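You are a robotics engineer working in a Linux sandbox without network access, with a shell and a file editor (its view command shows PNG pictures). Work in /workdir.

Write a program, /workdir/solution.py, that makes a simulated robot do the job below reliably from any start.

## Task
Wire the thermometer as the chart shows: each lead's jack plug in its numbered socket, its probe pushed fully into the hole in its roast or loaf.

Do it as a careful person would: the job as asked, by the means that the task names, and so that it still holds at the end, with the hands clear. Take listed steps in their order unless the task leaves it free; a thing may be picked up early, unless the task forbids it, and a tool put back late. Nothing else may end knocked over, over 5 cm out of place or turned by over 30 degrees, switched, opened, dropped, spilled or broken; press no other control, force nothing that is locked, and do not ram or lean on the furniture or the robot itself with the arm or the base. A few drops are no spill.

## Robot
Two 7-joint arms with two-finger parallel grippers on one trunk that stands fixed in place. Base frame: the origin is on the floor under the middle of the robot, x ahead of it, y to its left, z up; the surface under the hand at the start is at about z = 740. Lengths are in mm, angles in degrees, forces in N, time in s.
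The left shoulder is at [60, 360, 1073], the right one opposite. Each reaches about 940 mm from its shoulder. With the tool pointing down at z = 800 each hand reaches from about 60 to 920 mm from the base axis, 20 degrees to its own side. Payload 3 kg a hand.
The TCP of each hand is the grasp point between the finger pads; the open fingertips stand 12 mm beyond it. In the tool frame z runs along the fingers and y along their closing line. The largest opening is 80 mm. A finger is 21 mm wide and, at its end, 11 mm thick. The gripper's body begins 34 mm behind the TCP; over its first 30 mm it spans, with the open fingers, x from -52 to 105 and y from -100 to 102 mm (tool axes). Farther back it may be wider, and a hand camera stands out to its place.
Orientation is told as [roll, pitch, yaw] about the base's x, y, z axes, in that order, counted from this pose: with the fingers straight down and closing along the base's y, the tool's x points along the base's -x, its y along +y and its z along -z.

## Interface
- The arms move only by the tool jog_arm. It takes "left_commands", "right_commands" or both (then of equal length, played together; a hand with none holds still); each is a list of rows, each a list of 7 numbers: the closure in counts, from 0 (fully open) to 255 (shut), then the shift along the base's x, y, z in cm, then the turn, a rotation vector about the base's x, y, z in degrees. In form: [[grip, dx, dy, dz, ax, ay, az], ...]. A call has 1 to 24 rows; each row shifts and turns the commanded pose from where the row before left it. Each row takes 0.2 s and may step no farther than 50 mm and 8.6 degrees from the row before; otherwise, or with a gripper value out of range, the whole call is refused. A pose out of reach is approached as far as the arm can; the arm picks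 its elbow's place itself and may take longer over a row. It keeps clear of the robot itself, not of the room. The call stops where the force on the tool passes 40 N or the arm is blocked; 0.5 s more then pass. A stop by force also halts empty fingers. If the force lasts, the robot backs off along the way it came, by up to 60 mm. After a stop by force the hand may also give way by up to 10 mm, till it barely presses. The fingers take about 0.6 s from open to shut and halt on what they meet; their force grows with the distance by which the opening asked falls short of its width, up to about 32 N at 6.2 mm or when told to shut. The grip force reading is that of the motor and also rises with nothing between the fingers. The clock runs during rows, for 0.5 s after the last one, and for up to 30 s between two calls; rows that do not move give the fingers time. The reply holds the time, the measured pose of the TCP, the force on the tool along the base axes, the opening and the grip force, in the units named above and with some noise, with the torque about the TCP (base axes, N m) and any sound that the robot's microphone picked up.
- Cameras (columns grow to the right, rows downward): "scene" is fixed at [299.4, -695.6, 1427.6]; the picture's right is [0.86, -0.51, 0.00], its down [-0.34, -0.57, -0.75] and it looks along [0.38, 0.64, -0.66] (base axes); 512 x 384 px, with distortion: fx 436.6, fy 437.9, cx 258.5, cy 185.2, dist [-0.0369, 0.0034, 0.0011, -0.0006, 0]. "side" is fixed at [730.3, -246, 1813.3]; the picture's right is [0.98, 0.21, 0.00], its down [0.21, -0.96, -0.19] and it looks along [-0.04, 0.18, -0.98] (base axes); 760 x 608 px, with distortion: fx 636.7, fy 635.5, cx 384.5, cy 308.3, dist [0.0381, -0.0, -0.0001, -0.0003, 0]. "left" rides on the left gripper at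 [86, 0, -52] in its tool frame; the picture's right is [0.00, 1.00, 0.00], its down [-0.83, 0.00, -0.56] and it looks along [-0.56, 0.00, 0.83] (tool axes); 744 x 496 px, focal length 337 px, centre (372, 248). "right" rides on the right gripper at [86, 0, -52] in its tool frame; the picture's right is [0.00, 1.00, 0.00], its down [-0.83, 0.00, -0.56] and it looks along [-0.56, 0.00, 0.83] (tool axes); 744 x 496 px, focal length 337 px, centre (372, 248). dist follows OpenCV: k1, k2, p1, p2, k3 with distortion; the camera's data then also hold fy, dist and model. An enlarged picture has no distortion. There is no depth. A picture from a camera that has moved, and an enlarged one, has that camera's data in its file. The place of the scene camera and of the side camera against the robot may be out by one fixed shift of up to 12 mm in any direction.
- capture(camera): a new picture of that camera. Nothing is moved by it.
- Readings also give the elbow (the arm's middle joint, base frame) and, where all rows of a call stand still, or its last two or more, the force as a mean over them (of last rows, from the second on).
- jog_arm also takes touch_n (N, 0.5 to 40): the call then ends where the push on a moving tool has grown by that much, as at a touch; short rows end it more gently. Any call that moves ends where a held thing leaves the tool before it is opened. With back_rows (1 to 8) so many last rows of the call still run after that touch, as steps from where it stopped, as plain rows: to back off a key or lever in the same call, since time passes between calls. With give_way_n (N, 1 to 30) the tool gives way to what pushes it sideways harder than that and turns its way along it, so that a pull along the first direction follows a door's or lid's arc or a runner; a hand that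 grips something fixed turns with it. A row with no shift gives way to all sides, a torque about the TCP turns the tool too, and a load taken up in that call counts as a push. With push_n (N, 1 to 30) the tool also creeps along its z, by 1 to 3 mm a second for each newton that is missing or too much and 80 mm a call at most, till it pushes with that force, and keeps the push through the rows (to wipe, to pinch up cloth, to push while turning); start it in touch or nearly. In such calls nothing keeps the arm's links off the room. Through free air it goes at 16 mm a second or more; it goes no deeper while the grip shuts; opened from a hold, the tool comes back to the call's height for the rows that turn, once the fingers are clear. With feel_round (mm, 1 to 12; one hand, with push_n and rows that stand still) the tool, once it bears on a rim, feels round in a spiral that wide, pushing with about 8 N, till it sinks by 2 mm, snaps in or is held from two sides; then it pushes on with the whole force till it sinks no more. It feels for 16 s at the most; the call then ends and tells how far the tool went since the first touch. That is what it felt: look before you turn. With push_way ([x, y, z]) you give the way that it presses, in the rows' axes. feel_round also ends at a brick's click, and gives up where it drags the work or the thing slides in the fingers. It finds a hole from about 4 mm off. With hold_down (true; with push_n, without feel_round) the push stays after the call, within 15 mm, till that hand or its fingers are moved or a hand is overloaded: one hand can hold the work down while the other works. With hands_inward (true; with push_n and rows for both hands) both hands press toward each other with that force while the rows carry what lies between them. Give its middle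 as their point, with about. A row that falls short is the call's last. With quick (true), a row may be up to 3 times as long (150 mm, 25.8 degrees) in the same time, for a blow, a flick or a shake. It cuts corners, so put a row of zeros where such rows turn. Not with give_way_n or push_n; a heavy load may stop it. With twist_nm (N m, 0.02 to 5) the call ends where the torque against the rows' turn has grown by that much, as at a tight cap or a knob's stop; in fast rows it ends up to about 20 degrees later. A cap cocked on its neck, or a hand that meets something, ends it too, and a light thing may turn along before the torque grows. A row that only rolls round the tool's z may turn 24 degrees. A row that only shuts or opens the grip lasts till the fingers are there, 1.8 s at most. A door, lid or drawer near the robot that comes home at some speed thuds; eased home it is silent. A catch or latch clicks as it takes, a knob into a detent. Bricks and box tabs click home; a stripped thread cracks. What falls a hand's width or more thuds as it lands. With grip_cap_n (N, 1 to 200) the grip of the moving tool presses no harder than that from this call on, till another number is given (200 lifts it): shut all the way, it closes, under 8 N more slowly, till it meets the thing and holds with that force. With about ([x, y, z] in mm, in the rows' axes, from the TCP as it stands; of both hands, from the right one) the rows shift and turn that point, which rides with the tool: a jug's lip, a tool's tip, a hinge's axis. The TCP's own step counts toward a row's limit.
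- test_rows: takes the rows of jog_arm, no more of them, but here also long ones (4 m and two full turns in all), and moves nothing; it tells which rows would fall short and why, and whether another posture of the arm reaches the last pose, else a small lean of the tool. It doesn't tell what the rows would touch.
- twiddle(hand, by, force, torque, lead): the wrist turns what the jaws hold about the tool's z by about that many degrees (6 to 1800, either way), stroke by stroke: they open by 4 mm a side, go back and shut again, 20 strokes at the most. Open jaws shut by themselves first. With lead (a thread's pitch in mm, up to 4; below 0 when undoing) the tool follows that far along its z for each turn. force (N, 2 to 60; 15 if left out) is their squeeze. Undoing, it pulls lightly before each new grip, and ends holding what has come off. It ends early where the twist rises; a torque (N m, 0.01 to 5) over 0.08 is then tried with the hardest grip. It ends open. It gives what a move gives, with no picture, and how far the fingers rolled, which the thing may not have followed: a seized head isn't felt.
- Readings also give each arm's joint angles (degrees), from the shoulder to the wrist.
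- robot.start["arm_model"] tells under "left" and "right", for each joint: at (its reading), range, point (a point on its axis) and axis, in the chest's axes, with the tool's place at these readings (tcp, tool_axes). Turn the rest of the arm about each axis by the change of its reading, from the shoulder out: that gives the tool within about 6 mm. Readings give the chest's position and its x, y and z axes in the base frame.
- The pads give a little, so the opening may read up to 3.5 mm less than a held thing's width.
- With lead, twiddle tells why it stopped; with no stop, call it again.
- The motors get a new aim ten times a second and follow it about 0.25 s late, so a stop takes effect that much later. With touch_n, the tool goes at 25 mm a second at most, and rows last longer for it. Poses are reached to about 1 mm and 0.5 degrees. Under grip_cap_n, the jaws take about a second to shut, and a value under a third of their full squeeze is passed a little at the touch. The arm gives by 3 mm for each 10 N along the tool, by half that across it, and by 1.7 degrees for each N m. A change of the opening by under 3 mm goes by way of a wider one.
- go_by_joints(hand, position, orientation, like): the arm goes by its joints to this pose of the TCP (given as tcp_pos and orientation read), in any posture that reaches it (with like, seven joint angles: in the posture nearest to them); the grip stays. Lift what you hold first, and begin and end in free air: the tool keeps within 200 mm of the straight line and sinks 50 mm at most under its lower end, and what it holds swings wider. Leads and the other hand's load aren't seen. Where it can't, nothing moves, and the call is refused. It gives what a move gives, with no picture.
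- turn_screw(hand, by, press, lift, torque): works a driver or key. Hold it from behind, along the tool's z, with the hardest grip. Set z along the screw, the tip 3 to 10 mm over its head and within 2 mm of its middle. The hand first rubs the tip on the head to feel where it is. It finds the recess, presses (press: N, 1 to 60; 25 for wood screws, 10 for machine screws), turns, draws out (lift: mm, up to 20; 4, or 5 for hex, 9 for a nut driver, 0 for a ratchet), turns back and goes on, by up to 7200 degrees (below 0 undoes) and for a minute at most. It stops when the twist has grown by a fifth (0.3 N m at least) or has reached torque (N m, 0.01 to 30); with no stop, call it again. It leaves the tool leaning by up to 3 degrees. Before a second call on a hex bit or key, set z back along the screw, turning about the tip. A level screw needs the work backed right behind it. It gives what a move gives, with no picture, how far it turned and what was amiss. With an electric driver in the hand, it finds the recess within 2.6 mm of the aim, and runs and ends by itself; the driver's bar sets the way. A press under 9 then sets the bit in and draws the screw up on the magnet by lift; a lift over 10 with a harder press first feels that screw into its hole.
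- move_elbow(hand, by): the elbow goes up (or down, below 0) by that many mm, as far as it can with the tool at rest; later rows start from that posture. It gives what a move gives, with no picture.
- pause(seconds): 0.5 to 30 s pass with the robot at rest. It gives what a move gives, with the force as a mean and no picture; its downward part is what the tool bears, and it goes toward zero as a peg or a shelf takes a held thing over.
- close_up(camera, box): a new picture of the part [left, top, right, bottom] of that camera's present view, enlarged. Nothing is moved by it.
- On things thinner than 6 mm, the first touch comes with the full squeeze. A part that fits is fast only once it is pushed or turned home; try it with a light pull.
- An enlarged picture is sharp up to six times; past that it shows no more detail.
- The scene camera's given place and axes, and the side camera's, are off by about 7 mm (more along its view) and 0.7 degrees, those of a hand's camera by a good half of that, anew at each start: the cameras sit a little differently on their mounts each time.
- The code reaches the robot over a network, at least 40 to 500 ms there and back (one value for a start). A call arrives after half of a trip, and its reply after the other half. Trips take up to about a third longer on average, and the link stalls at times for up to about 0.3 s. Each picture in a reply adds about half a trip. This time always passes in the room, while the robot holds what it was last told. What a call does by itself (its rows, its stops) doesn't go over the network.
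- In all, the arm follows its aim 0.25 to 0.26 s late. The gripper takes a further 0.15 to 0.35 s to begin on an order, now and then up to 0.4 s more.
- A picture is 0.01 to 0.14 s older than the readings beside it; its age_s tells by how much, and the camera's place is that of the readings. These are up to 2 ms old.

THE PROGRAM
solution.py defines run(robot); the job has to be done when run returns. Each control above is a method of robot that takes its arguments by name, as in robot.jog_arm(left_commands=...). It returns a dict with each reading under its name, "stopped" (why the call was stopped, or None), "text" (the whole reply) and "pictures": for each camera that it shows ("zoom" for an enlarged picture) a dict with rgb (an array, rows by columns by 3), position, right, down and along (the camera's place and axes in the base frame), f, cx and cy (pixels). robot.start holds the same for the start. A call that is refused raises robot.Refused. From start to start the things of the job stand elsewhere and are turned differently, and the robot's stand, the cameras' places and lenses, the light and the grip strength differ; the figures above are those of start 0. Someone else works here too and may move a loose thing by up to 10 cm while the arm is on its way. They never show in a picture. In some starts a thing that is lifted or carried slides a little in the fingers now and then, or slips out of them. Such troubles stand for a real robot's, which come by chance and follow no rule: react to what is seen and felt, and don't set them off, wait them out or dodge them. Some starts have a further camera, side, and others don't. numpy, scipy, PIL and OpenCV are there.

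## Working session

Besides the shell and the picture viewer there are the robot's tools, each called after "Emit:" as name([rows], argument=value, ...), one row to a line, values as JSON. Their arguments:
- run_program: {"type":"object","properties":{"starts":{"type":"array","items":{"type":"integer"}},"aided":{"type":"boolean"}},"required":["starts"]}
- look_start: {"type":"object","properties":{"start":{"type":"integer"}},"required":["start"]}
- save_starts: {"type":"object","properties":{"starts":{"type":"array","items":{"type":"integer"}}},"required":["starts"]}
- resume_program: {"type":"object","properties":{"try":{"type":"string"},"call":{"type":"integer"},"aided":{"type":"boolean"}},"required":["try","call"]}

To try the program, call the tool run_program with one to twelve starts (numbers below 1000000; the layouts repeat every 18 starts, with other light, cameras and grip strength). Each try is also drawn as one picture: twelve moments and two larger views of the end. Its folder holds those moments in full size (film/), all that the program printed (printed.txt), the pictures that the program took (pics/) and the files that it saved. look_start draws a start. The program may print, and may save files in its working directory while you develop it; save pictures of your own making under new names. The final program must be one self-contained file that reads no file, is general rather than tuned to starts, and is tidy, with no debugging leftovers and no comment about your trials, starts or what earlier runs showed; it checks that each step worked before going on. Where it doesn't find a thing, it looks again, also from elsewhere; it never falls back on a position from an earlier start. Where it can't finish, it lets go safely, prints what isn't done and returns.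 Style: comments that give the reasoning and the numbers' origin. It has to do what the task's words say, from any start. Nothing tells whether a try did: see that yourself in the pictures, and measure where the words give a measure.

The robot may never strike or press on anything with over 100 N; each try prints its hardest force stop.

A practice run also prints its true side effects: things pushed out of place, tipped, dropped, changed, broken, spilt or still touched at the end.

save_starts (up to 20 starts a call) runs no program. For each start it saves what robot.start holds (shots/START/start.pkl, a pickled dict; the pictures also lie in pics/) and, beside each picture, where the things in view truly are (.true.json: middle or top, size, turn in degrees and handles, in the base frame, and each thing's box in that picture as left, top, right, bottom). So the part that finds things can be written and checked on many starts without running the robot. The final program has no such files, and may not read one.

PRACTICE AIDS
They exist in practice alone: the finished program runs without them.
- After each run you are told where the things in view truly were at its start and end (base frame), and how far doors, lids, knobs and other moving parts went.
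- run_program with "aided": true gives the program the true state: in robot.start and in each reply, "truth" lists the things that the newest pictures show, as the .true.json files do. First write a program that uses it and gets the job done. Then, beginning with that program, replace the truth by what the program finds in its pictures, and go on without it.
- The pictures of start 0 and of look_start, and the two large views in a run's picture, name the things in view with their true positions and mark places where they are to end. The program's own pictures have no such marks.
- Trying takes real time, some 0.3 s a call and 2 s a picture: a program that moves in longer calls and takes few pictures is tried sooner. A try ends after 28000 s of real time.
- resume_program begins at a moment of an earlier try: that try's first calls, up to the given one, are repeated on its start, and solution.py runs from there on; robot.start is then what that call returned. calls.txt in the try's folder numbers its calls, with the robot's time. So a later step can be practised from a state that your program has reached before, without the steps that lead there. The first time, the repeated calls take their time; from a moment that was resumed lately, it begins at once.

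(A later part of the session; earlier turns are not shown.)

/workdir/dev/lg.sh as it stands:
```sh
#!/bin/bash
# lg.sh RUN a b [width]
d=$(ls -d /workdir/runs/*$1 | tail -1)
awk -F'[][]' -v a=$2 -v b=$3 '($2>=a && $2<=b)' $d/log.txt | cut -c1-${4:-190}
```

Emit:
run_program(starts=[36,38,39,42,43,44,47,49,50,51,52,53], aided=true)

```text
start 36: the program ran to its end; ended at 936 s after 484 calls; force stops 0; side effects: none; picture: runs/029_start36/film.png
truly, at the start (base frame, mm): blue probe lead middle [671.0, -105.0, 742.0]; blue jack plug middle [672.0, 166.0, 746.0], turned -179.0 degrees; blue probe middle [675.0, -401.0, 747.0], turned -1.0 degrees; yellow probe lead middle [606.0, 49.0, 743.0]; yellow jack plug middle [569.0, -220.0, 746.0], turned -103.0 degrees; yellow probe middle [647.0, 341.0, 747.0], turned -9.0 degrees; green probe lead middle [662.0, -2.0, 744.0]; green jack plug middle [693.0, -263.0, 746.0], turned 169.0 degrees; green probe middle [600.0, 286.0, 747.0], turned 3.0 degrees; red probe lead middle [565.0, -77.0, 742.0]; red jack plug middle [543.0, 193.0, 746.0], turned -174.0 degrees; red probe middle [588.0, -372.0, 747.0], turned 4.0 degrees; bread loaf middle [868.0, 164.0, 794.0], turned -84.0 degrees; beef roast middle [846.0, 302.0, 786.0], turned -84.0 degrees; grey thermometer middle [813.0, -40.0, 804.0], turned -90.0 degrees; roasting tin middle [858.0, 233.0, 749.0], turned -84.0 degrees
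truly, at the end (base frame, mm): blue probe lead middle [628.0, -86.0, 758.0]; blue jack plug middle [752.0, 17.0, 788.0], turned 85.0 degrees; blue probe middle [774.0, -236.0, 785.0], turned -101.0 degrees; yellow probe lead middle [655.0, 68.0, 755.0]; yellow jack plug middle [752.0, -21.0, 788.0], turned -157.0 degrees; yellow probe middle [792.0, 156.0, 785.0], turned -84.0 degrees; green probe lead middle [650.0, 95.0, 760.0]; green jack plug middle [752.0, -59.0, 788.0], turned 145.0 degrees; green probe middle [780.0, 292.0, 785.0], turned -84.0 degrees; red probe lead middle [642.0, -172.0, 767.0]; red jack plug middle [752.0, -97.0, 788.0], turned -80.0 degrees; red probe middle [746.0, -374.0, 785.0], turned -94.0 degrees; meat loaf middle [831.0, -391.0, 780.0], turned -101.0 degrees; pork roast middle [858.0, -253.0, 782.0], turned -101.0 degrees; beef roast middle [862.0, 301.0, 786.0], turned -84.0 degrees; roasting tin middle [844.0, -322.0, 749.0], turned -101.0 degrees
[484] All four leads are wired.
16:s-bl 73:s-rl 124:s-yl 173:r-gl 185:s-gl 238:s-yr 292:s-gr 344:r-br 356:r-br 368:s-br 427:s-rr

start 38: the program ran to its end; ended at 984 s after 572 calls; force stops 0; side effects: none; picture: runs/029_start38/film.png
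truly, at the start (base frame, mm): blue probe lead middle [642.0, 82.0, 743.0]; blue jack plug middle [644.0, 354.0, 746.0], turned -179.0 degrees; blue probe middle [633.0, -213.0, 747.0], turned -89.0 degrees; yellow probe lead middle [571.0, 109.0, 742.0]; yellow jack plug middle [559.0, -162.0, 746.0], turned 179.0 degrees; yellow probe middle [584.0, 405.0, 747.0], turned -3.0 degrees; green probe lead middle [701.0, 127.0, 742.0]; green jack plug middle [706.0, -143.0, 746.0], turned -177.0 degrees; green probe middle [696.0, 423.0, 747.0], turned 0.0 degrees; red probe lead middle [628.0, -88.0, 742.0]; red jack plug middle [582.0, 179.0, 746.0], turned -167.0 degrees; red probe middle [679.0, -379.0, 747.0], turned 9.0 degrees; pork roast middle [832.0, -135.0, 782.0], turned -87.0 degrees; grey thermometer middle [823.0, 59.0, 804.0], turned -83.0 degrees; meat loaf middle [841.0, -275.0, 780.0], turned -87.0 degrees; roasting tin middle [838.0, -205.0, 749.0], turned -87.0 degrees
truly, at the end (base frame, mm): blue probe lead middle [651.0, -14.0, 763.0]; blue jack plug middle [755.0, 109.0, 788.0], turned -83.0 degrees; blue probe middle [749.0, -139.0, 785.0], turned 93.0 degrees; yellow probe lead middle [625.0, 110.0, 759.0]; yellow jack plug middle [759.0, 71.0, 788.0], turned 113.0 degrees; yellow probe middle [750.0, 240.0, 785.0], turned 92.0 degrees; green probe lead middle [666.0, 169.0, 759.0]; green jack plug middle [764.0, 33.0, 788.0], turned 118.0 degrees; green probe middle [745.0, 381.0, 785.0], turned -88.0 degrees; red probe lead middle [644.0, -117.0, 760.0]; red jack plug middle [770.0, -4.0, 788.0], turned -83.0 degrees; red probe middle [756.0, -279.0, 785.0], turned 93.0 degrees; beef roast middle [827.0, 383.0, 786.0], turned -88.0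 degrees; bread loaf middle [839.0, 243.0, 794.0], turned -88.0 degrees; meat loaf middle [843.0, -275.0, 780.0], turned -87.0 degrees; pork roast middle [834.0, -135.0, 782.0], turned -87.0 degrees
[572] All four leads are wired.
16:s-yl 69:s-rl 132:r-bl 144:s-bl 211:m-br 231:r-gl 243:r-gl 255:s-gl 322:s-yr 373:r-gr 385:s-gr 437:r-rr 449:s-rr 503:r-br 515:s-br

start 39: the program ran to its end; ended at 937 s after 497 calls; force stops 0; side effects: none; picture: runs/029_start39/film.png
truly, at the start (base frame, mm): blue probe lead middle [646.0, -23.0, 742.0]; blue jack plug middle [640.0, 248.0, 746.0], turned -177.0 degrees; blue probe middle [654.0, -319.0, 747.0], turned 1.0 degrees; yellow probe lead middle [595.0, 62.0, 742.0]; yellow jack plug middle [583.0, -209.0, 746.0], turned 179.0 degrees; yellow probe middle [610.0, 358.0, 747.0], turned -4.0 degrees; green probe lead middle [689.0, 56.0, 742.0]; green jack plug middle [680.0, -215.0, 746.0], turned 180.0 degrees; green probe middle [699.0, 352.0, 747.0], turned -3.0 degrees; red probe lead middle [563.0, -19.0, 742.0]; red jack plug middle [577.0, 251.0, 746.0], turned 179.0 degrees; red probe middle [548.0, -315.0, 747.0], turned -4.0 degrees; bread loaf middle [842.0, 208.0, 794.0], turned -86.0 degrees; beef roast middle [826.0, 348.0, 786.0], turned -86.0 degrees; grey thermometer middle [813.0, 10.0, 804.0], turned -90.0 degrees; pork roast middle [856.0, -191.0, 782.0], turned -91.0 degrees
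truly, at the end (base frame, mm): blue probe lead middle [622.0, -51.0, 759.0]; blue jack plug middle [752.0, 67.0, 788.0], turned 88.0 degrees; blue probe middle [772.0, -190.0, 785.0], turned -94.0 degrees; yellow probe lead middle [609.0, 95.0, 760.0]; yellow jack plug middle [751.0, 29.0, 788.0], turned -115.0 degrees; yellow probe middle [760.0, 203.0, 785.0], turned 70.0 degrees; green probe lead middle [653.0, 126.0, 761.0]; green jack plug middle [752.0, -9.0, 788.0], turned 102.0 degrees; green probe middle [745.0, 342.0, 785.0], turned -86.0 degrees; red probe lead middle [632.0, -160.0, 760.0]; red jack plug middle [751.0, -47.0, 788.0], turned -73.0 degrees; red probe middle [770.0, -330.0, 785.0], turned -91.0 degrees; beef roast middle [827.0, 348.0, 786.0], turned -86.0 degrees; bread loaf middle [851.0, 208.0, 794.0], turned -87.0 degrees; meat loaf middle [858.0, -331.0, 780.0], turned -91.0 degrees; pork roast middle [857.0, -190.0, 782.0], turned -91.0 degrees
[263] yellow probe: the needle did not find the hole
[497] All four leads are wired.
16:s-bl 65:s-yl 113:s-rl 161:r-gl 173:s-gl 221:s-yr 273:s-br 313:s-yr 358:s-rr 403:r-gr 415:r-gr 427:m-gr 447:s-gr

start 42: the program ran to its end; ended at 1052 s after 590 calls; force stops 0; side effects: none; picture: runs/029_start42/film.png
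truly, at the start (base frame, mm): blue probe lead middle [643.0, -60.0, 743.0]; blue jack plug middle [633.0, 210.0, 746.0], turned -177.0 degrees; blue probe middle [670.0, -354.0, 747.0], turned 3.0 degrees; yellow probe lead middle [608.0, 81.0, 742.0]; yellow jack plug middle [624.0, -189.0, 746.0], turned -174.0 degrees; yellow probe middle [592.0, 377.0, 747.0], turned 2.0 degrees; green probe lead middle [646.0, -19.0, 742.0]; green jack plug middle [634.0, -287.0, 746.0], turned -176.0 degrees; green probe middle [672.0, 274.0, 747.0], turned -6.0 degrees; red probe lead middle [583.0, -85.0, 742.0]; red jack plug middle [580.0, 186.0, 746.0], turned -177.0 degrees; red probe middle [587.0, -381.0, 747.0], turned 0.0 degrees; meat loaf middle [838.0, -313.0, 780.0], turned -88.0 degrees; bread loaf middle [853.0, 199.0, 794.0], turned -85.0 degrees; pork roast middle [830.0, -173.0, 782.0], turned -88.0 degrees; beef roast middle [834.0, 338.0, 786.0], turned -85.0 degrees
truly, at the end (base frame, mm): blue probe lead middle [640.0, -72.0, 761.0]; blue jack plug middle [761.0, 52.0, 788.0], turned 77.0 degrees; blue probe middle [746.0, -177.0, 785.0], turned -88.0 degrees; yellow probe lead middle [623.0, 79.0, 759.0]; yellow jack plug middle [766.0, 14.0, 788.0], turned 138.0 degrees; yellow probe middle [770.0, 194.0, 785.0], turned -72.0 degrees; green probe lead middle [663.0, 120.0, 763.0]; green jack plug middle [772.0, -24.0, 788.0], turned 101.0 degrees; green probe middle [755.0, 332.0, 785.0], turned 108.0 degrees; red probe lead middle [625.0, -179.0, 759.0]; red jack plug middle [778.0, -61.0, 788.0], turned -81.0 degrees; red probe middle [752.0, -317.0, 785.0], turned 172.0 degrees; meat loaf middle [839.0, -313.0, 780.0], turned -88.0 degrees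; beef roast middle [837.0, 339.0, 786.0], turned -86.0 degrees; pork roast middle [830.0, -173.0, 782.0], turned -88.0 degrees; bread loaf middle [860.0, 200.0, 794.0], turned -86.0 degrees
[307] red plug: it did not snap home
[590] All four leads are wired.
16:s-bl 77:s-gl 134:s-yl 189:s-rl 317:s-rl 370:s-yr 413:s-gr 475:m-rr 493:r-br 505:s-br 545:s-rr

start 43: the program ran to its end; ended at 866 s after 498 calls; force stops 0; side effects: none; picture: runs/029_start43/film.png
truly, at the start (base frame, mm): blue probe lead middle [623.0, 105.0, 742.0]; blue jack plug middle [606.0, 374.0, 746.0], turned -172.0 degrees; blue probe middle [650.0, -189.0, 747.0], turned 3.0 degrees; yellow probe lead middle [542.0, 108.0, 742.0]; yellow jack plug middle [547.0, -163.0, 746.0], turned -177.0 degrees; yellow probe middle [536.0, 404.0, 747.0], turned 0.0 degrees; green probe lead middle [680.0, 108.0, 742.0]; green jack plug middle [683.0, -163.0, 746.0], turned -178.0 degrees; green probe middle [677.0, 404.0, 747.0], turned 0.0 degrees; red probe lead middle [632.0, 20.0, 743.0]; red jack plug middle [660.0, 282.0, 746.0], turned -163.0 degrees; red probe middle [589.0, -271.0, 747.0], turned -10.0 degrees; pork roast middle [823.0, -176.0, 782.0], turned -85.0 degrees; meat loaf middle [838.0, -316.0, 780.0], turned -85.0 degrees; bread loaf middle [826.0, 207.0, 794.0], turned -90.0 degrees; beef roast middle [820.0, 347.0, 786.0], turned -90.0 degrees
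truly, at the end (base frame, mm): blue probe lead middle [663.0, -37.0, 769.0]; blue jack plug middle [755.0, 69.0, 788.0], turned 88.0 degrees; blue probe middle [741.0, -184.0, 785.0], turned -85.0 degrees; yellow probe lead middle [608.0, 84.0, 758.0]; yellow jack plug middle [754.0, 31.0, 788.0], turned -96.0 degrees; yellow probe middle [739.0, 208.0, 785.0], turned 65.0 degrees; green probe lead middle [654.0, 140.0, 761.0]; green jack plug middle [752.0, -7.0, 788.0], turned -143.0 degrees; green probe middle [761.0, 347.0, 785.0], turned -91.0 degrees; red probe lead middle [659.0, -134.0, 758.0]; red jack plug middle [753.0, -45.0, 788.0], turned -93.0 degrees; red probe middle [755.0, -324.0, 785.0], turned 101.0 degrees; bread loaf middle [829.0, 207.0, 794.0], turned -91.0 degrees; beef roast middle [843.0, 346.0, 786.0], turned -91.0 degrees; pork roast middle [825.0, -176.0, 782.0], turned -85.0 degrees; meat loaf middle [841.0, -315.0, 780.0], turned -84.0 degrees
[498] All four leads are wired.
16:s-bl 91:s-yl 143:m-yr 163:r-rl 175:s-rl 234:r-gl 246:s-gl 294:s-yr 336:s-br 383:s-rr 438:r-gr 450:s-gr

start 44: the program ran to its end; ended at 1006 s after 513 calls; force stops 0; side effects: none; picture: runs/029_start44/film.png
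truly, at the start (base frame, mm): blue probe lead middle [647.0, 11.0, 742.0]; blue jack plug middle [650.0, 282.0, 746.0], turned -179.0 degrees; blue probe middle [645.0, -285.0, 747.0], turned -1.0 degrees; yellow probe lead middle [549.0, 6.0, 742.0]; yellow jack plug middle [547.0, -265.0, 746.0], turned 180.0 degrees; yellow probe middle [553.0, 302.0, 747.0], turned -1.0 degrees; green probe lead middle [686.0, -111.0, 742.0]; green jack plug middle [696.0, -382.0, 746.0], turned -176.0 degrees; green probe middle [676.0, 185.0, 747.0], turned 1.0 degrees; red probe lead middle [571.0, -135.0, 742.0]; red jack plug middle [540.0, 134.0, 746.0], turned -85.0 degrees; red probe middle [603.0, -429.0, 747.0], turned 5.0 degrees; bread loaf middle [842.0, 151.0, 794.0], turned -94.0 degrees; pork roast middle [849.0, -227.0, 782.0], turned -84.0 degrees; meat loaf middle [866.0, -365.0, 780.0], turned -84.0 degrees; beef roast middle [845.0, 291.0, 786.0], turned -94.0 degrees
truly, at the end (base frame, mm): blue probe lead middle [653.0, -69.0, 762.0]; blue jack plug middle [760.0, 16.0, 788.0], turned 94.0 degrees; blue probe middle [765.0, -236.0, 785.0], turned -84.0 degrees; yellow probe lead middle [632.0, 32.0, 757.0]; yellow jack plug middle [763.0, -22.0, 788.0], turned -87.0 degrees; yellow probe middle [762.0, 155.0, 785.0], turned 72.0 degrees; green probe lead middle [667.0, 100.0, 755.0]; green jack plug middle [765.0, -60.0, 788.0], turned 105.0 degrees; green probe middle [764.0, 297.0, 785.0], turned -149.0 degrees; red probe lead middle [656.0, -207.0, 757.0]; red jack plug middle [769.0, -98.0, 788.0], turned -86.0 degrees; red probe middle [780.0, -375.0, 785.0], turned 101.0 degrees; beef roast middle [847.0, 291.0, 786.0], turned -94.0 degrees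; bread loaf middle [851.0, 148.0, 794.0], turned -94.0 degrees; pork roast middle [850.0, -226.0, 782.0], turned -84.0 degrees; meat loaf middle [867.0, -365.0, 780.0], turned -84.0 degrees
[275] red probe: it slipped out of the fingers
[431] green probe: the needle did not find the hole
[513] All four leads are wired.
16:s-bl 66:s-yl 114:s-rl 163:r-gl 175:s-gl 224:s-br 265:s-rr 281:s-rr 323:s-yr 366:r-gr 379:s-gr 441:m-gr 461:s-gr

start 47: the program ran to its end; ended at 1038 s after 557 calls; force stops 0; side effects: none; picture: runs/029_start47/film.png
truly, at the start (base frame, mm): blue probe lead middle [650.0, 39.0, 742.0]; blue jack plug middle [644.0, 310.0, 746.0], turned -177.0 degrees; blue probe middle [657.0, -257.0, 747.0], turned 0.0 degrees; yellow probe lead middle [616.0, 107.0, 742.0]; yellow jack plug middle [626.0, -164.0, 746.0], turned -177.0 degrees; yellow probe middle [605.0, 403.0, 747.0], turned 1.0 degrees; green probe lead middle [684.0, 20.0, 742.0]; green jack plug middle [693.0, -250.0, 746.0], turned -176.0 degrees; green probe middle [675.0, 316.0, 747.0], turned 1.0 degrees; red probe lead middle [578.0, -60.0, 742.0]; red jack plug middle [602.0, 210.0, 746.0], turned 175.0 degrees; red probe middle [548.0, -355.0, 747.0], turned -7.0 degrees; beef roast middle [818.0, 346.0, 786.0], turned -84.0 degrees; small trussed chicken middle [628.0, 574.0, 785.0], turned -90.0 degrees; bread loaf middle [841.0, 208.0, 794.0], turned -84.0 degrees; pork roast middle [858.0, -195.0, 782.0], turned -99.0 degrees
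truly, at the end (base frame, mm): blue probe lead middle [662.0, -1.0, 764.0]; blue jack plug middle [743.0, 68.0, 788.0], turned -85.0 degrees; blue probe middle [778.0, -182.0, 785.0], turned -99.0 degrees; yellow probe lead middle [605.0, 90.0, 760.0]; yellow jack plug middle [747.0, 30.0, 788.0], turned -158.0 degrees; yellow probe middle [759.0, 199.0, 785.0], turned -83.0 degrees; green probe lead middle [655.0, 132.0, 758.0]; green jack plug middle [749.0, -8.0, 788.0], turned 92.0 degrees; green probe middle [739.0, 337.0, 785.0], turned 99.0 degrees; red probe lead middle [626.0, -146.0, 756.0]; red jack plug middle [753.0, -45.0, 788.0], turned 77.0 degrees; red probe middle [754.0, -320.0, 785.0], turned 90.0 degrees; beef roast middle [821.0, 346.0, 786.0], turned -84.0 degrees; meat loaf middle [840.0, -334.0, 780.0], turned -99.0 degrees; bread loaf middle [849.0, 209.0, 794.0], turned -84.0 degrees; pork roast middle [862.0, -195.0, 782.0], turned -99.0 degrees
[557] All four leads are wired.
16:s-yl 77:s-rl 138:r-bl 150:s-bl 210:m-br 230:r-gl 242:s-gl 294:s-yr 341:s-rr 398:r-gr 410:s-gr 452:m-br 470:r-br 482:m-br 502:s-br

start 49: the program ran to its end; ended at 907 s after 471 calls; force stops 1, the hardest at 40 N; side effects: none; picture: runs/029_start49/film.png
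truly, at the start (base frame, mm): blue probe lead middle [652.0, -31.0, 743.0]; blue jack plug middle [661.0, 238.0, 746.0], turned -90.0 degrees; blue probe middle [662.0, -325.0, 747.0], turned -1.0 degrees; yellow probe lead middle [559.0, -2.0, 742.0]; yellow jack plug middle [558.0, -273.0, 746.0], turned -179.0 degrees; yellow probe middle [562.0, 294.0, 747.0], turned -1.0 degrees; green probe lead middle [659.0, 44.0, 743.0]; green jack plug middle [676.0, -225.0, 746.0], turned -174.0 degrees; green probe middle [647.0, 338.0, 747.0], turned 0.0 degrees; red probe lead middle [585.0, -102.0, 742.0]; red jack plug middle [611.0, 168.0, 746.0], turned 176.0 degrees; red probe middle [556.0, -397.0, 747.0], turned -6.0 degrees; beef roast middle [825.0, 338.0, 786.0], turned -81.0 degrees; bread loaf middle [853.0, 201.0, 794.0], turned -81.0 degrees; small trussed chicken middle [628.0, 574.0, 785.0], turned -90.0 degrees; meat loaf middle [840.0, -322.0, 780.0], turned -94.0 degrees
truly, at the end (base frame, mm): blue probe lead middle [642.0, -39.0, 758.0]; blue jack plug middle [764.0, 65.0, 788.0], turned 69.0 degrees; blue probe middle [782.0, -177.0, 785.0], turned -94.0 degrees; yellow probe lead middle [617.0, 80.0, 759.0]; yellow jack plug middle [764.0, 27.0, 788.0], turned -121.0 degrees; yellow probe middle [767.0, 187.0, 785.0], turned -80.0 degrees; green probe lead middle [658.0, 123.0, 759.0]; green jack plug middle [764.0, -12.0, 788.0], turned -85.0 degrees; green probe middle [767.0, 330.0, 785.0], turned -68.0 degrees; red probe lead middle [629.0, -148.0, 759.0]; red jack plug middle [764.0, -49.0, 788.0], turned -76.0 degrees; red probe middle [753.0, -315.0, 785.0], turned -96.0 degrees; meat loaf middle [841.0, -321.0, 780.0], turned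 -94.0 degrees; beef roast middle [848.0, 342.0, 786.0], turned -82.0 degrees; bread loaf middle [855.0, 201.0, 794.0], turned -81.0 degrees; roasting tin middle [841.0, 270.0, 749.0], turned -81.0 degrees
[471] All four leads are wired.
16:s-rl 63:s-yl 118:r-bl 130:s-bl 188:r-gl 200:s-gl 257:s-yr 301:r-br 313:s-br 365:s-rr 408:r-gr 420:s-gr

start 50: the program ran to its end; ended at 1046 s after 560 calls; force stops 1, the hardest at 40 N; side effects: none; picture: runs/029_start50/film.png
truly, at the start (base frame, mm): blue probe lead middle [629.0, 76.0, 742.0]; blue jack plug middle [629.0, 347.0, 746.0], turned -178.0 degrees; blue probe middle [631.0, -220.0, 747.0], turned -1.0 degrees; yellow probe lead middle [542.0, 28.0, 742.0]; yellow jack plug middle [538.0, -243.0, 746.0], turned -179.0 degrees; yellow probe middle [548.0, 324.0, 747.0], turned -2.0 degrees; green probe lead middle [660.0, -67.0, 742.0]; green jack plug middle [644.0, -337.0, 746.0], turned 178.0 degrees; green probe middle [679.0, 229.0, 747.0], turned -4.0 degrees; red probe lead middle [580.0, -92.0, 742.0]; red jack plug middle [579.0, 179.0, 746.0], turned -178.0 degrees; red probe middle [582.0, -388.0, 747.0], turned -1.0 degrees; beef roast middle [837.0, 299.0, 786.0], turned -83.0 degrees; bread loaf middle [861.0, 160.0, 794.0], turned -83.0 degrees; small trussed chicken middle [628.0, 524.0, 785.0], turned -90.0 degrees; roasting tin middle [850.0, 230.0, 749.0], turned -83.0 degrees
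truly, at the end (base frame, mm): blue probe lead middle [614.0, -75.0, 763.0]; blue jack plug middle [717.0, 13.0, 788.0], turned -82.0 degrees; blue probe middle [762.0, -239.0, 785.0], turned -90.0 degrees; yellow probe lead middle [606.0, 41.0, 759.0]; yellow jack plug middle [722.0, -25.0, 788.0], turned 139.0 degrees; yellow probe middle [781.0, 150.0, 785.0], turned -83.0 degrees; green probe lead middle [633.0, 81.0, 759.0]; green jack plug middle [727.0, -63.0, 788.0], turned -87.0 degrees; green probe middle [756.0, 288.0, 785.0], turned -83.0 degrees; red probe lead middle [646.0, -188.0, 766.0]; red jack plug middle [732.0, -100.0, 788.0], turned 93.0 degrees; red probe middle [767.0, -379.0, 785.0], turned -91.0 degrees; beef roast middle [837.0, 299.0, 786.0], turned -83.0 degrees; meat loaf middle [854.0, -379.0, 780.0], turned -90.0 degrees; pork roast middle [848.0, -239.0, 782.0], turned -90.0 degrees; bread loaf middle [870.0, 160.0, 794.0], turned -83.0 degrees
[364] yellow probe: the needle did not find the hole
[416] yellow probe: the needle did not find the hole
[560] All four leads are wired.
16:s-yl 66:s-rl 112:s-bl 169:s-gl 220:s-br 261:s-rr 301:r-gr 313:s-yr 374:s-yr 426:s-yr 472:r-gr 484:r-gr 496:m-gr 514:s-gr

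start 51: the program ran to its end; ended at 782 s after 438 calls; force stops 0; side effects: none; picture: runs/029_start51/film.png
truly, at the start (base frame, mm): blue probe lead middle [652.0, 102.0, 742.0]; blue jack plug middle [650.0, 373.0, 746.0], turned -178.0 degrees; blue probe middle [656.0, -194.0, 747.0], turned 0.0 degrees; yellow probe lead middle [559.0, 176.0, 742.0]; yellow jack plug middle [576.0, -94.0, 746.0], turned -175.0 degrees; yellow probe middle [542.0, 472.0, 747.0], turned 3.0 degrees; green probe lead middle [709.0, 152.0, 742.0]; green jack plug middle [696.0, -119.0, 746.0], turned 179.0 degrees; green probe middle [724.0, 447.0, 747.0], turned -4.0 degrees; red probe lead middle [604.0, 37.0, 742.0]; red jack plug middle [618.0, 307.0, 746.0], turned 179.0 degrees; red probe middle [588.0, -259.0, 747.0], turned -4.0 degrees; meat loaf middle [831.0, -224.0, 780.0], turned -94.0 degrees; bread loaf middle [861.0, 302.0, 794.0], turned -92.0 degrees; pork roast middle [838.0, -84.0, 782.0], turned -94.0 degrees; grey thermometer middle [813.0, 110.0, 804.0], turned -90.0 degrees
truly, at the end (base frame, mm): blue probe lead middle [618.0, 69.0, 760.0]; blue jack plug middle [753.0, 168.0, 788.0], turned -11.0 degrees; blue probe middle [754.0, -79.0, 785.0], turned -94.0 degrees; yellow probe lead middle [616.0, 216.0, 759.0]; yellow jack plug middle [753.0, 130.0, 788.0], turned -175.0 degrees; yellow probe middle [778.0, 306.0, 785.0], turned -87.0 degrees; green probe lead middle [667.0, 239.0, 760.0]; green jack plug middle [752.0, 92.0, 788.0], turned 101.0 degrees; green probe middle [778.0, 445.0, 785.0], turned -92.0 degrees; red probe lead middle [623.0, -44.0, 761.0]; red jack plug middle [752.0, 54.0, 788.0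], turned -74.0 degrees; red probe middle [747.0, -219.0, 785.0], turned -94.0 degrees; meat loaf middle [833.0, -224.0, 780.0], turned -94.0 degrees; pork roast middle [839.0, -84.0, 782.0], turned -94.0 degrees; beef roast middle [860.0, 442.0, 786.0], turned -92.0 degrees; bread loaf middle [868.0, 302.0, 794.0], turned -93.0 degrees
[438] All four leads are wired.
18:s-bl 82:s-rl 132:s-yl 185:r-gl 197:s-gl 244:s-yr 286:s-br 326:s-rr 372:r-gr 384:r-gr 396:s-gr

start 52: the program ran to its end; ended at 876 s after 495 calls; force stops 0; side effects: none; picture: runs/029_start52/film.png
truly, at the start (base frame, mm): blue probe lead middle [639.0, 97.0, 742.0]; blue jack plug middle [656.0, 366.0, 746.0], turned -180.0 degrees; blue probe middle [537.0, -166.0, 751.0], turned 4.0 degrees; yellow probe lead middle [544.0, 35.0, 742.0]; yellow jack plug middle [536.0, -236.0, 746.0], turned 171.0 degrees; yellow probe middle [554.0, 331.0, 747.0], turned -2.0 degrees; green probe lead middle [701.0, -2.0, 742.0]; green jack plug middle [700.0, -273.0, 746.0], turned -179.0 degrees; green probe middle [703.0, 294.0, 747.0], turned -1.0 degrees; red probe lead middle [648.0, -125.0, 742.0]; red jack plug middle [678.0, 145.0, 746.0], turned 176.0 degrees; red probe middle [616.0, -419.0, 747.0], turned -7.0 degrees; meat loaf middle [831.0, -316.0, 780.0], turned -93.0 degrees; pork roast middle [836.0, -176.0, 782.0], turned -93.0 degrees; roasting tin middle [835.0, -246.0, 749.0], turned -93.0 degrees; grey thermometer middle [783.0, 21.0, 804.0], turned -94.0 degrees
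truly, at the end (base frame, mm): blue probe lead middle [595.0, -35.0, 762.0]; blue jack plug middle [725.0, 81.0, 788.0], turned -92.0 degrees; blue probe middle [752.0, -171.0, 785.0], turned -94.0 degrees; yellow probe lead middle [606.0, 99.0, 758.0]; yellow jack plug middle [723.0, 43.0, 788.0], turned 84.0 degrees; yellow probe middle [769.0, 208.0, 785.0], turned 94.0 degrees; green probe lead middle [659.0, 149.0, 759.0]; green jack plug middle [721.0, 6.0, 788.0], turned -94.0 degrees; green probe middle [752.0, 346.0, 785.0], turned 95.0 degrees; red probe lead middle [652.0, -115.0, 757.0]; red jack plug middle [718.0, -33.0, 788.0], turned 90.0 degrees; red probe middle [743.0, -311.0, 785.0], turned -99.0 degrees; beef roast middle [833.0, 352.0, 786.0], turned -85.0 degrees; meat loaf middle [831.0, -316.0, 780.0], turned -93.0 degrees; pork roast middle [837.0, -176.0, 782.0], turned -93.0 degrees; bread loaf middle [859.0, 215.0, 794.0], turned -85.0 degrees
[495] All four leads are wired.
16:s-yl 66:m-br 86:r-bl 98:r-gl 110:s-gl 169:r-rl 181:m-rl 202:s-rl 256:s-bl 304:s-br 351:s-rr 390:r-gr 402:s-yr 449:s-gr

start 53: the program ran to its end; ended at 1046 s after 458 calls; force stops 0; side effects: none; picture: runs/029_start53/film.png
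truly, at the start (base frame, mm): blue probe lead middle [649.0, 70.0, 742.0]; blue jack plug middle [655.0, 341.0, 746.0], turned 180.0 degrees; blue probe middle [663.0, -225.0, 747.0], turned 8.0 degrees; yellow probe lead middle [550.0, 20.0, 743.0]; yellow jack plug middle [544.0, -251.0, 746.0], turned 180.0 degrees; yellow probe middle [544.0, 316.0, 747.0], turned -1.0 degrees; green probe lead middle [710.0, 69.0, 742.0]; green jack plug middle [725.0, -202.0, 746.0], turned -175.0 degrees; green probe middle [695.0, 364.0, 747.0], turned 2.0 degrees; red probe lead middle [600.0, -70.0, 742.0]; red jack plug middle [539.0, 194.0, 746.0], turned -167.0 degrees; red probe middle [666.0, -359.0, 747.0], turned 12.0 degrees; meat loaf middle [877.0, -310.0, 780.0], turned -88.0 degrees; pork roast middle [871.0, -170.0, 782.0], turned -88.0 degrees; grey thermometer middle [797.0, 13.0, 804.0], turned -90.0 degrees; roasting tin middle [875.0, -240.0, 749.0], turned -88.0 degrees
truly, at the end (base frame, mm): blue probe lead middle [625.0, -29.0, 761.0]; blue jack plug middle [736.0, 70.0, 788.0], turned -80.0 degrees; blue probe middle [787.0, -173.0, 785.0], turned -89.0 degrees; yellow probe lead middle [622.0, 68.0, 761.0]; yellow jack plug middle [736.0, 32.0, 788.0], turned -92.0 degrees; yellow probe middle [778.0, 196.0, 785.0], turned -91.0 degrees; green probe lead middle [643.0, 151.0, 760.0]; green jack plug middle [735.0, -6.0, 788.0], turned -90.0 degrees; green probe middle [783.0, 336.0, 785.0], turned -92.0 degrees; red probe lead middle [638.0, -149.0, 758.0]; red jack plug middle [736.0, -44.0, 788.0], turned 89.0 degrees; red probe middle [792.0, -313.0, 785.0], turned -166.0 degrees; beef roast middle [865.0, 334.0, 786.0], turned -92.0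 degrees; bread loaf middle [868.0, 194.0, 794.0], turned -92.0 degrees; meat loaf middle [879.0, -310.0, 780.0], turned -88.0 degrees; pork roast middle [872.0, -170.0, 782.0], turned -88.0 degrees
[458] All four leads are wired.
16:s-bl 66:s-yl 116:m-br 136:r-gl 148:s-gl 197:m-rl 218:s-rl 266:s-yr 311:s-rr 350:s-br 400:r-gr 412:s-gr
```

```bash
cd /workdir; ls runs/029_start50 ; cat runs/029_start50/printed.txt | head; for s in 49 50; do grep -n "40\b.*N\|passed" runs/029_start$s/log.txt | cut -c1-220; done
```

```text
calls.txt
film
film.png
log.txt
pics
pics.pkl
printed.txt
solution.py
[364] yellow probe: the needle did not find the hole
[416] yellow probe: the needle did not find the hole
[560] All four leads are wired.
16:s-yl 66:s-rl 112:s-bl 169:s-gl 220:s-br 261:s-rr 301:r-gr 313:s-yr 374:s-yr 426:s-yr 472:r-gr 484:r-gr 496:m-gr 514:s-gr
377:[305] rake>touch_down r 21 g 250 [0 0 -21] touch=3 -> [668.2 -266.8 755.2] [0 -23 0] F [-0.6 -0.6 1 ] w 0.8 row 19 passed its limit at 40 N (the readings ar T [655 -323 748] 90
488:[381] close_at>touch_down l 20 g 188 [0 0 -19.2] touch=3 -> [541.8 299.2 754.4] [0 -16 70] F [0.1 0 -0.6] w 20.4 row 16 passed its limit at 40 N (the readings ar T [551 329 748] 90
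```

View /workdir/runs/029_start50/film.png

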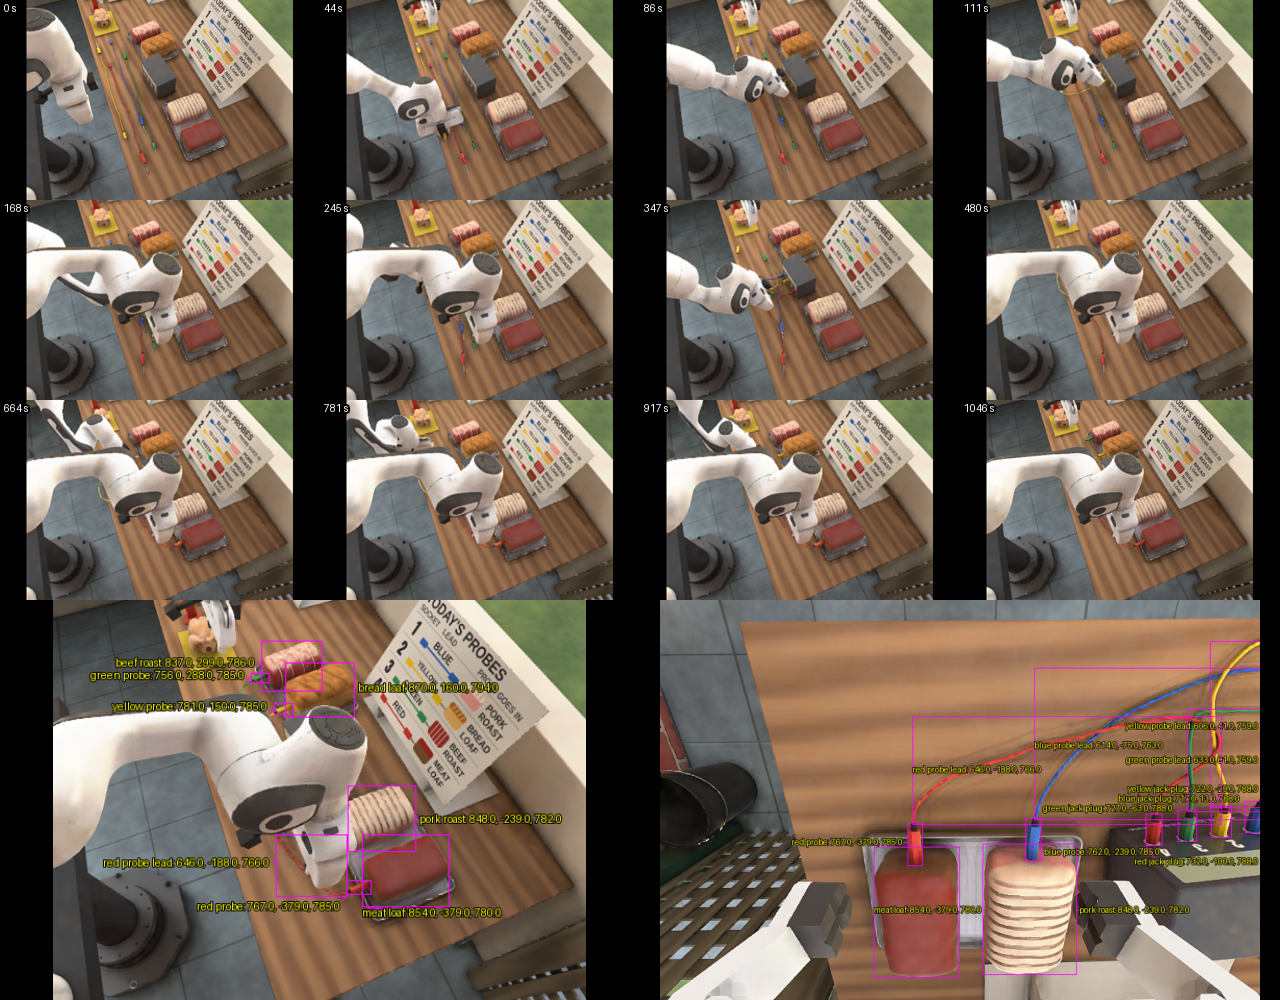

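```bash
cd /workdir && dev/lg.sh 029_start50 322 364 175 | grep -v "circ" | sed 's/come_down><genexpr>/cd/; s/changed by as much.*comm[a]*/TOUCH/' | cut -c1-165
```

```text
[322] close_at>open_to l 2 g 255 [0 0 0] -> [540.6 299.2 754.6] [0 -16 72] F [0.2 -0.1 0.1] w 13.4 T [550 329 748] 90
[323] carry l 6 g 255 [0 0 60.4] touch=8 -> [540.5 299.1 815.2] [0 -16 73] F [0.3 0.7 -0.7] w 13.4 T [549 330 809] 90
[324] fit yellow probe [544.8 312.4 807.8] yaw 72.6 up 0.8 q 0.62 tool [-9.3 -0.1 9.8] lean 15.3 err [1.9 -1.3 -0.9] 90
[324] fit yellow probe [545.3 312.2 806.8] yaw 71.4 up -1.6 q 0.49 tool [-9 -0.5 10.7] lean 17.7 err [1.9 -2.2 -2.7] 90
[324] fit yellow probe [543.5 309 806.2] yaw 71.8 up 6.1 q 0.34 tool [-5.4 0.2 10.3] lean 9.9 err [-1.8 -1.3 -0.7] 90
[324] fit yellow probe [544.7 311.9 807.7] yaw 72.7 up 0.1 q 0.81 tool [-8.8 -0 9.7] lean 15.9 err [1.4 -1.2 -1.2] 90
[325] carry l 1 g 255 [0.1 0.1 -0.2] [0 0 -1] touch=8 -> [540.7 299.1 814.7] [0 -16 72] F [0.1 -0.3 0.3] w 13.4 T [550 330 808] 90
[326] carry l 12 g 255 [66.6 -167.4 0.3] [-8 -7 -65] touch=8 -> [607.2 132.5 815.6] [-10 -16 9] F [-0.1 0.3 0 ] w 13.4 T [638 135 808] 90
[327] carry l 6 g 255 [55.9 5.6 -28.3] touch=8 -> [663.4 138.3 786.9] [-11 -16 10] F [-0.8 0.7 0.2] w 13.4 T [694 141 781] 90
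[328] __init__>force l 4 g 255 [0 0 0] -> [663.4 138.2 787 ] [-11 -16 10] F [0 -0.1 -0.2] w 13.4 T [694 141 781] 90
[329] fit yellow probe [677.5 138.5 779.9] yaw 7.0 up 0.7 q 0.84 tool [-11.4 0.2 11.4] lean 15.4 err [3.3 -0.5 -0.8] 90
[329] off [26.9 -0.9 4 ] twist [0.1 0.7 -0.5]
[330] probe_in>line_up l 7 g 255 [8.9 0.1 1 ] touch=4 -> [671.8 139 789.3] [-11 -16 10] F [-0.1 -0.2 -0.2] w 13.4 T [703 141 781] 90
[331] fit yellow probe [685.1 138.6 778.9] yaw 7.0 up 0.7 q 0.86 tool [-11.4 0.2 11.3] lean 15.4 err [1.9 -0.2 -1.8] 90
[331] off [19.2 -0.1 3.3] twist [0.1 0.7 -0.5]
[332] probe_in>line_up l 9 g 255 [12.1 1.3 3.3] touch=4 -> [683.4 141.4 791.5] [-11 -16 10] F [0.3 -0.2 -0.3] w 13.4 T [715 143 785] 90
[333] fit yellow probe [694.7 139.2 783 ] yaw 6.8 up 0.5 q 0.89 tool [-10.4 0.1 10.8] lean 15.6 err [-0.6 -1.4 -1.8] 90
[334] line_up>sight l 5 g 255 [-3 -0.3 -3 ] touch=4 -> [681.9 139.7 789.5] [-11 -16 10] F [0.1 0 -0 ] w 13.4 T [712 142 782] 90
[335] fit yellow probe [694.3 138.7 781.4] yaw 6.9 up 0.6 q 0.85 tool [-10.8 0.2 11 ] lean 15.5 err [2.1 -1.2 -0.3] 90
[335] off [9.8 -0.2 2.2] twist [0.2 0.7 -0.4]
[336] probe_in>line_up l 4 g 255 [2.8 0.1 2.2] touch=4 -> [684.1 140.1 790.3] [-11 -16 10] F [-0.1 0.3 -0.1] w 13.4 T [715 142 784] 90
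[337] fit yellow probe [696.2 139.5 782.2] yaw 6.8 up 0.6 q 0.87 tool [-10.2 0.1 10.7] lean 15.6 err [1.1 -0.3 -1.6] 90
[337] off [7.7 0 0.5] twist [0.1 0.6 -0.3]
[338] enter>feel l 24 g 255 [16.6 1.9 0 ] touch=2.5 -> [694.4 141.5 790.3] [-11 -16 10] F [-0.4 -0.3 -0.2] w 13.4 row 19 TOUCH T [726 144 7
[339] enter>feel l 22 g 255 [15.2 1.7 0 ] touch=2.5 -> [694.5 141.6 790.2] [-11 -16 10] F [-1 -0.7 0 ] w 13.4 row 3 TOUCH T [726 144 784] 
[340] probe_in l 3 g 255 [-7.9 -0.9 0 ] -> [687.1 140.2 790.5] [-11 -16 10] F [0.2 -0.1 0.3] w 13.4 T [718 143 784] 90
[341] fit yellow probe [698.4 140 782.2] yaw 6.8 up 0.5 q 0.87 tool [-10.2 0.1 10.7] lean 15.7 err [0.2 -0.6 -1.6] 90
[341] off [9 0.2 -0.1] twist [0.2 0.5 -0.4]
[342] enter>feel l 24 g 255 [16.5 1.9 0 ] touch=2.5 -> [694.7 141.4 791.1] [-11 -16 10] F [-0.3 0.9 -0.3] w 13.4 row 14 TOUCH T [726 144 78
[343] enter>feel l 24 g 255 [16.4 1.9 0 ] touch=2.5 -> [694.8 141.3 791.2] [-11 -16 10] F [-0.1 -0.2 0.4] w 13.4 row 3 TOUCH T [726 144 78
[344] probe_in l 3 g 255 [-7.9 -0.9 0 ] -> [687.1 140.3 792.9] [-11 -16 10] F [-0.1 0.4 0.1] w 13.4 T [719 143 785] 90
[345] fit yellow probe [699.7 141.4 783.9] yaw 6.8 up 0.5 q 0.88 tool [-10.2 0.1 10.7] lean 15.7 err [1.6 0.6 -0.9] 90
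[346] line_up>sight l 5 g 255 [-3 -0.3 -3 ] touch=4 -> [685.1 139.2 788.3] [-11 -16 10] F [-0.3 0.1 -0.1] w 13.4 T [716 143 782] 90
[347] fit yellow probe [698 140.1 781 ] yaw 6.9 up 0.6 q 0.82 tool [-10.4 0.2 10.8] lean 15.6 err [1.8 -0.7 -0.8] 90
[347] off [9.3 -0.3 2.2] twist [0.2 0.6 -0.4]
[348] probe_in>line_up l 4 g 255 [2.4 -0 2.2] touch=4 -> [687.2 140.3 789.8] [-11 -16 10] F [0.2 0.2 -0.3] w 13.4 T [718 143 783] 90
[349] fit yellow probe [700.7 139.8 783 ] yaw 6.8 up 0.6 q 0.87 tool [-10.3 0.1 10.7] lean 15.6 err [2.4 -1.1 0.2] 90
[349] off [6.6 -0.4 0.9] twist [0.2 0.6 -0.3]
[350] probe_in>line_up l 3 g 255 [0 -0.4 0.9] touch=4 -> [688.7 140.5 790.8] [-11 -16 10] F [0.4 -0.1 0 ] w 13.4 T [718 142 785] 90
[351] fit yellow probe [698.1 140.9 783 ] yaw 6.8 up 0.5 q 0.83 tool [-10.2 0.1 10.7] lean 15.7 err [0.1 1.3 -0.8] 90
[351] off [8.9 0.5 -0.5] twist [0.1 0.5 -0.3]
[352] enter>feel l 24 g 255 [16.5 1.9 0 ] touch=2.5 -> [694.6 142 790.4] [-11 -16 10] F [0.7 -0.3 0.8] w 13.4 row 14 TOUCH T [726 143 784] 
[353] enter>feel l 24 g 255 [16.6 1.9 0 ] touch=2.5 -> [694.7 142.2 790.4] [-11 -16 10] F [-1 -0.4 0.1] w 13.4 row 3 TOUCH T [726 143 784]
[354] probe_in l 3 g 255 [-7.9 -0.9 0 ] -> [686.3 139.5 790.4] [-11 -16 10] F [0.8 0 0.4] w 13.4 T [718 142 784] 90
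[355] fit yellow probe [698.5 141.2 782.7] yaw 6.8 up 0.6 q 0.85 tool [-10.2 0.1 10.7] lean 15.6 err [0.6 1.5 -1.1] 90
[355] off [9 0.4 -0.3] twist [0.1 0.6 -0.3]
[356] enter>feel l 24 g 255 [16.5 1.9 0 ] touch=2.5 -> [693.1 140.6 789.9] [-11 -16 10] F [0.9 0.1 -0.3] w 13.4 row 14 TOUCH T [726 144 784
[357] enter>feel l 24 g 255 [16.5 1.9 0 ] touch=2.5 -> [693.2 140.6 790.1] [-11 -16 10] F [-0.5 0.1 -0.3] w 13.4 row 3 TOUCH T [726 144 78
[358] probe_in l 3 g 255 [-7.9 -0.9 0 ] -> [687.7 140.5 791.1] [-11 -16 10] F [-0.6 0.3 -0.5] w 13.4 T [719 143 784] 90
[359] l 7 g 255 [-24.2 -2.8 0 ] touch=12 -> [662.7 137.7 790.3] [-11 -16 10] F [-0.4 -0.1 0.4] w 13.4 T [694 140 784] 90
[360] put_back>carry l 1 g 255 [0.4 0.4 -3 ] [0 0 0] touch=8 -> [663.4 138.2 787.3] [-10 -16 10] F [-0.2 -0.7 -0.6] w 13.4 T [694 141 781] 90
[361] put_back>carry l 6 g 255 [-56.1 -6.5 27.7] touch=8 -> [606.4 131.1 815 ] [-10 -16 10] F [0.3 -0.8 -1.3] w 13.4 T [638 134 808] 90
[362] put_back>carry l 12 g 255 [-65.8 168.1 0 ] [8 7 65] touch=8 -> [540.8 300 815.4] [1 -16 72] F [-0.1 -0.6 -1.1] w 13.4 T [550 329 808] 90
[363] put_back>carry l 1 g 255 [-0.2 -0.8 -0.4] [0 0 0] touch=8 -> [541.6 299.2 814.3] [0 -16 72] F [-0.2 -0.2 -0.4] w 13.4 T [550 328 808] 90
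[364] put_back>set_down l 15 g 255 [0 0 -57.7] touch=4 -> [539.7 298.5 758.1] [0 -16 72] F [-0.7 0.1 -0.2] w 13.4 T [551 328 751] 90
[364] PRINT yellow probe: the needle did not find the hole
```

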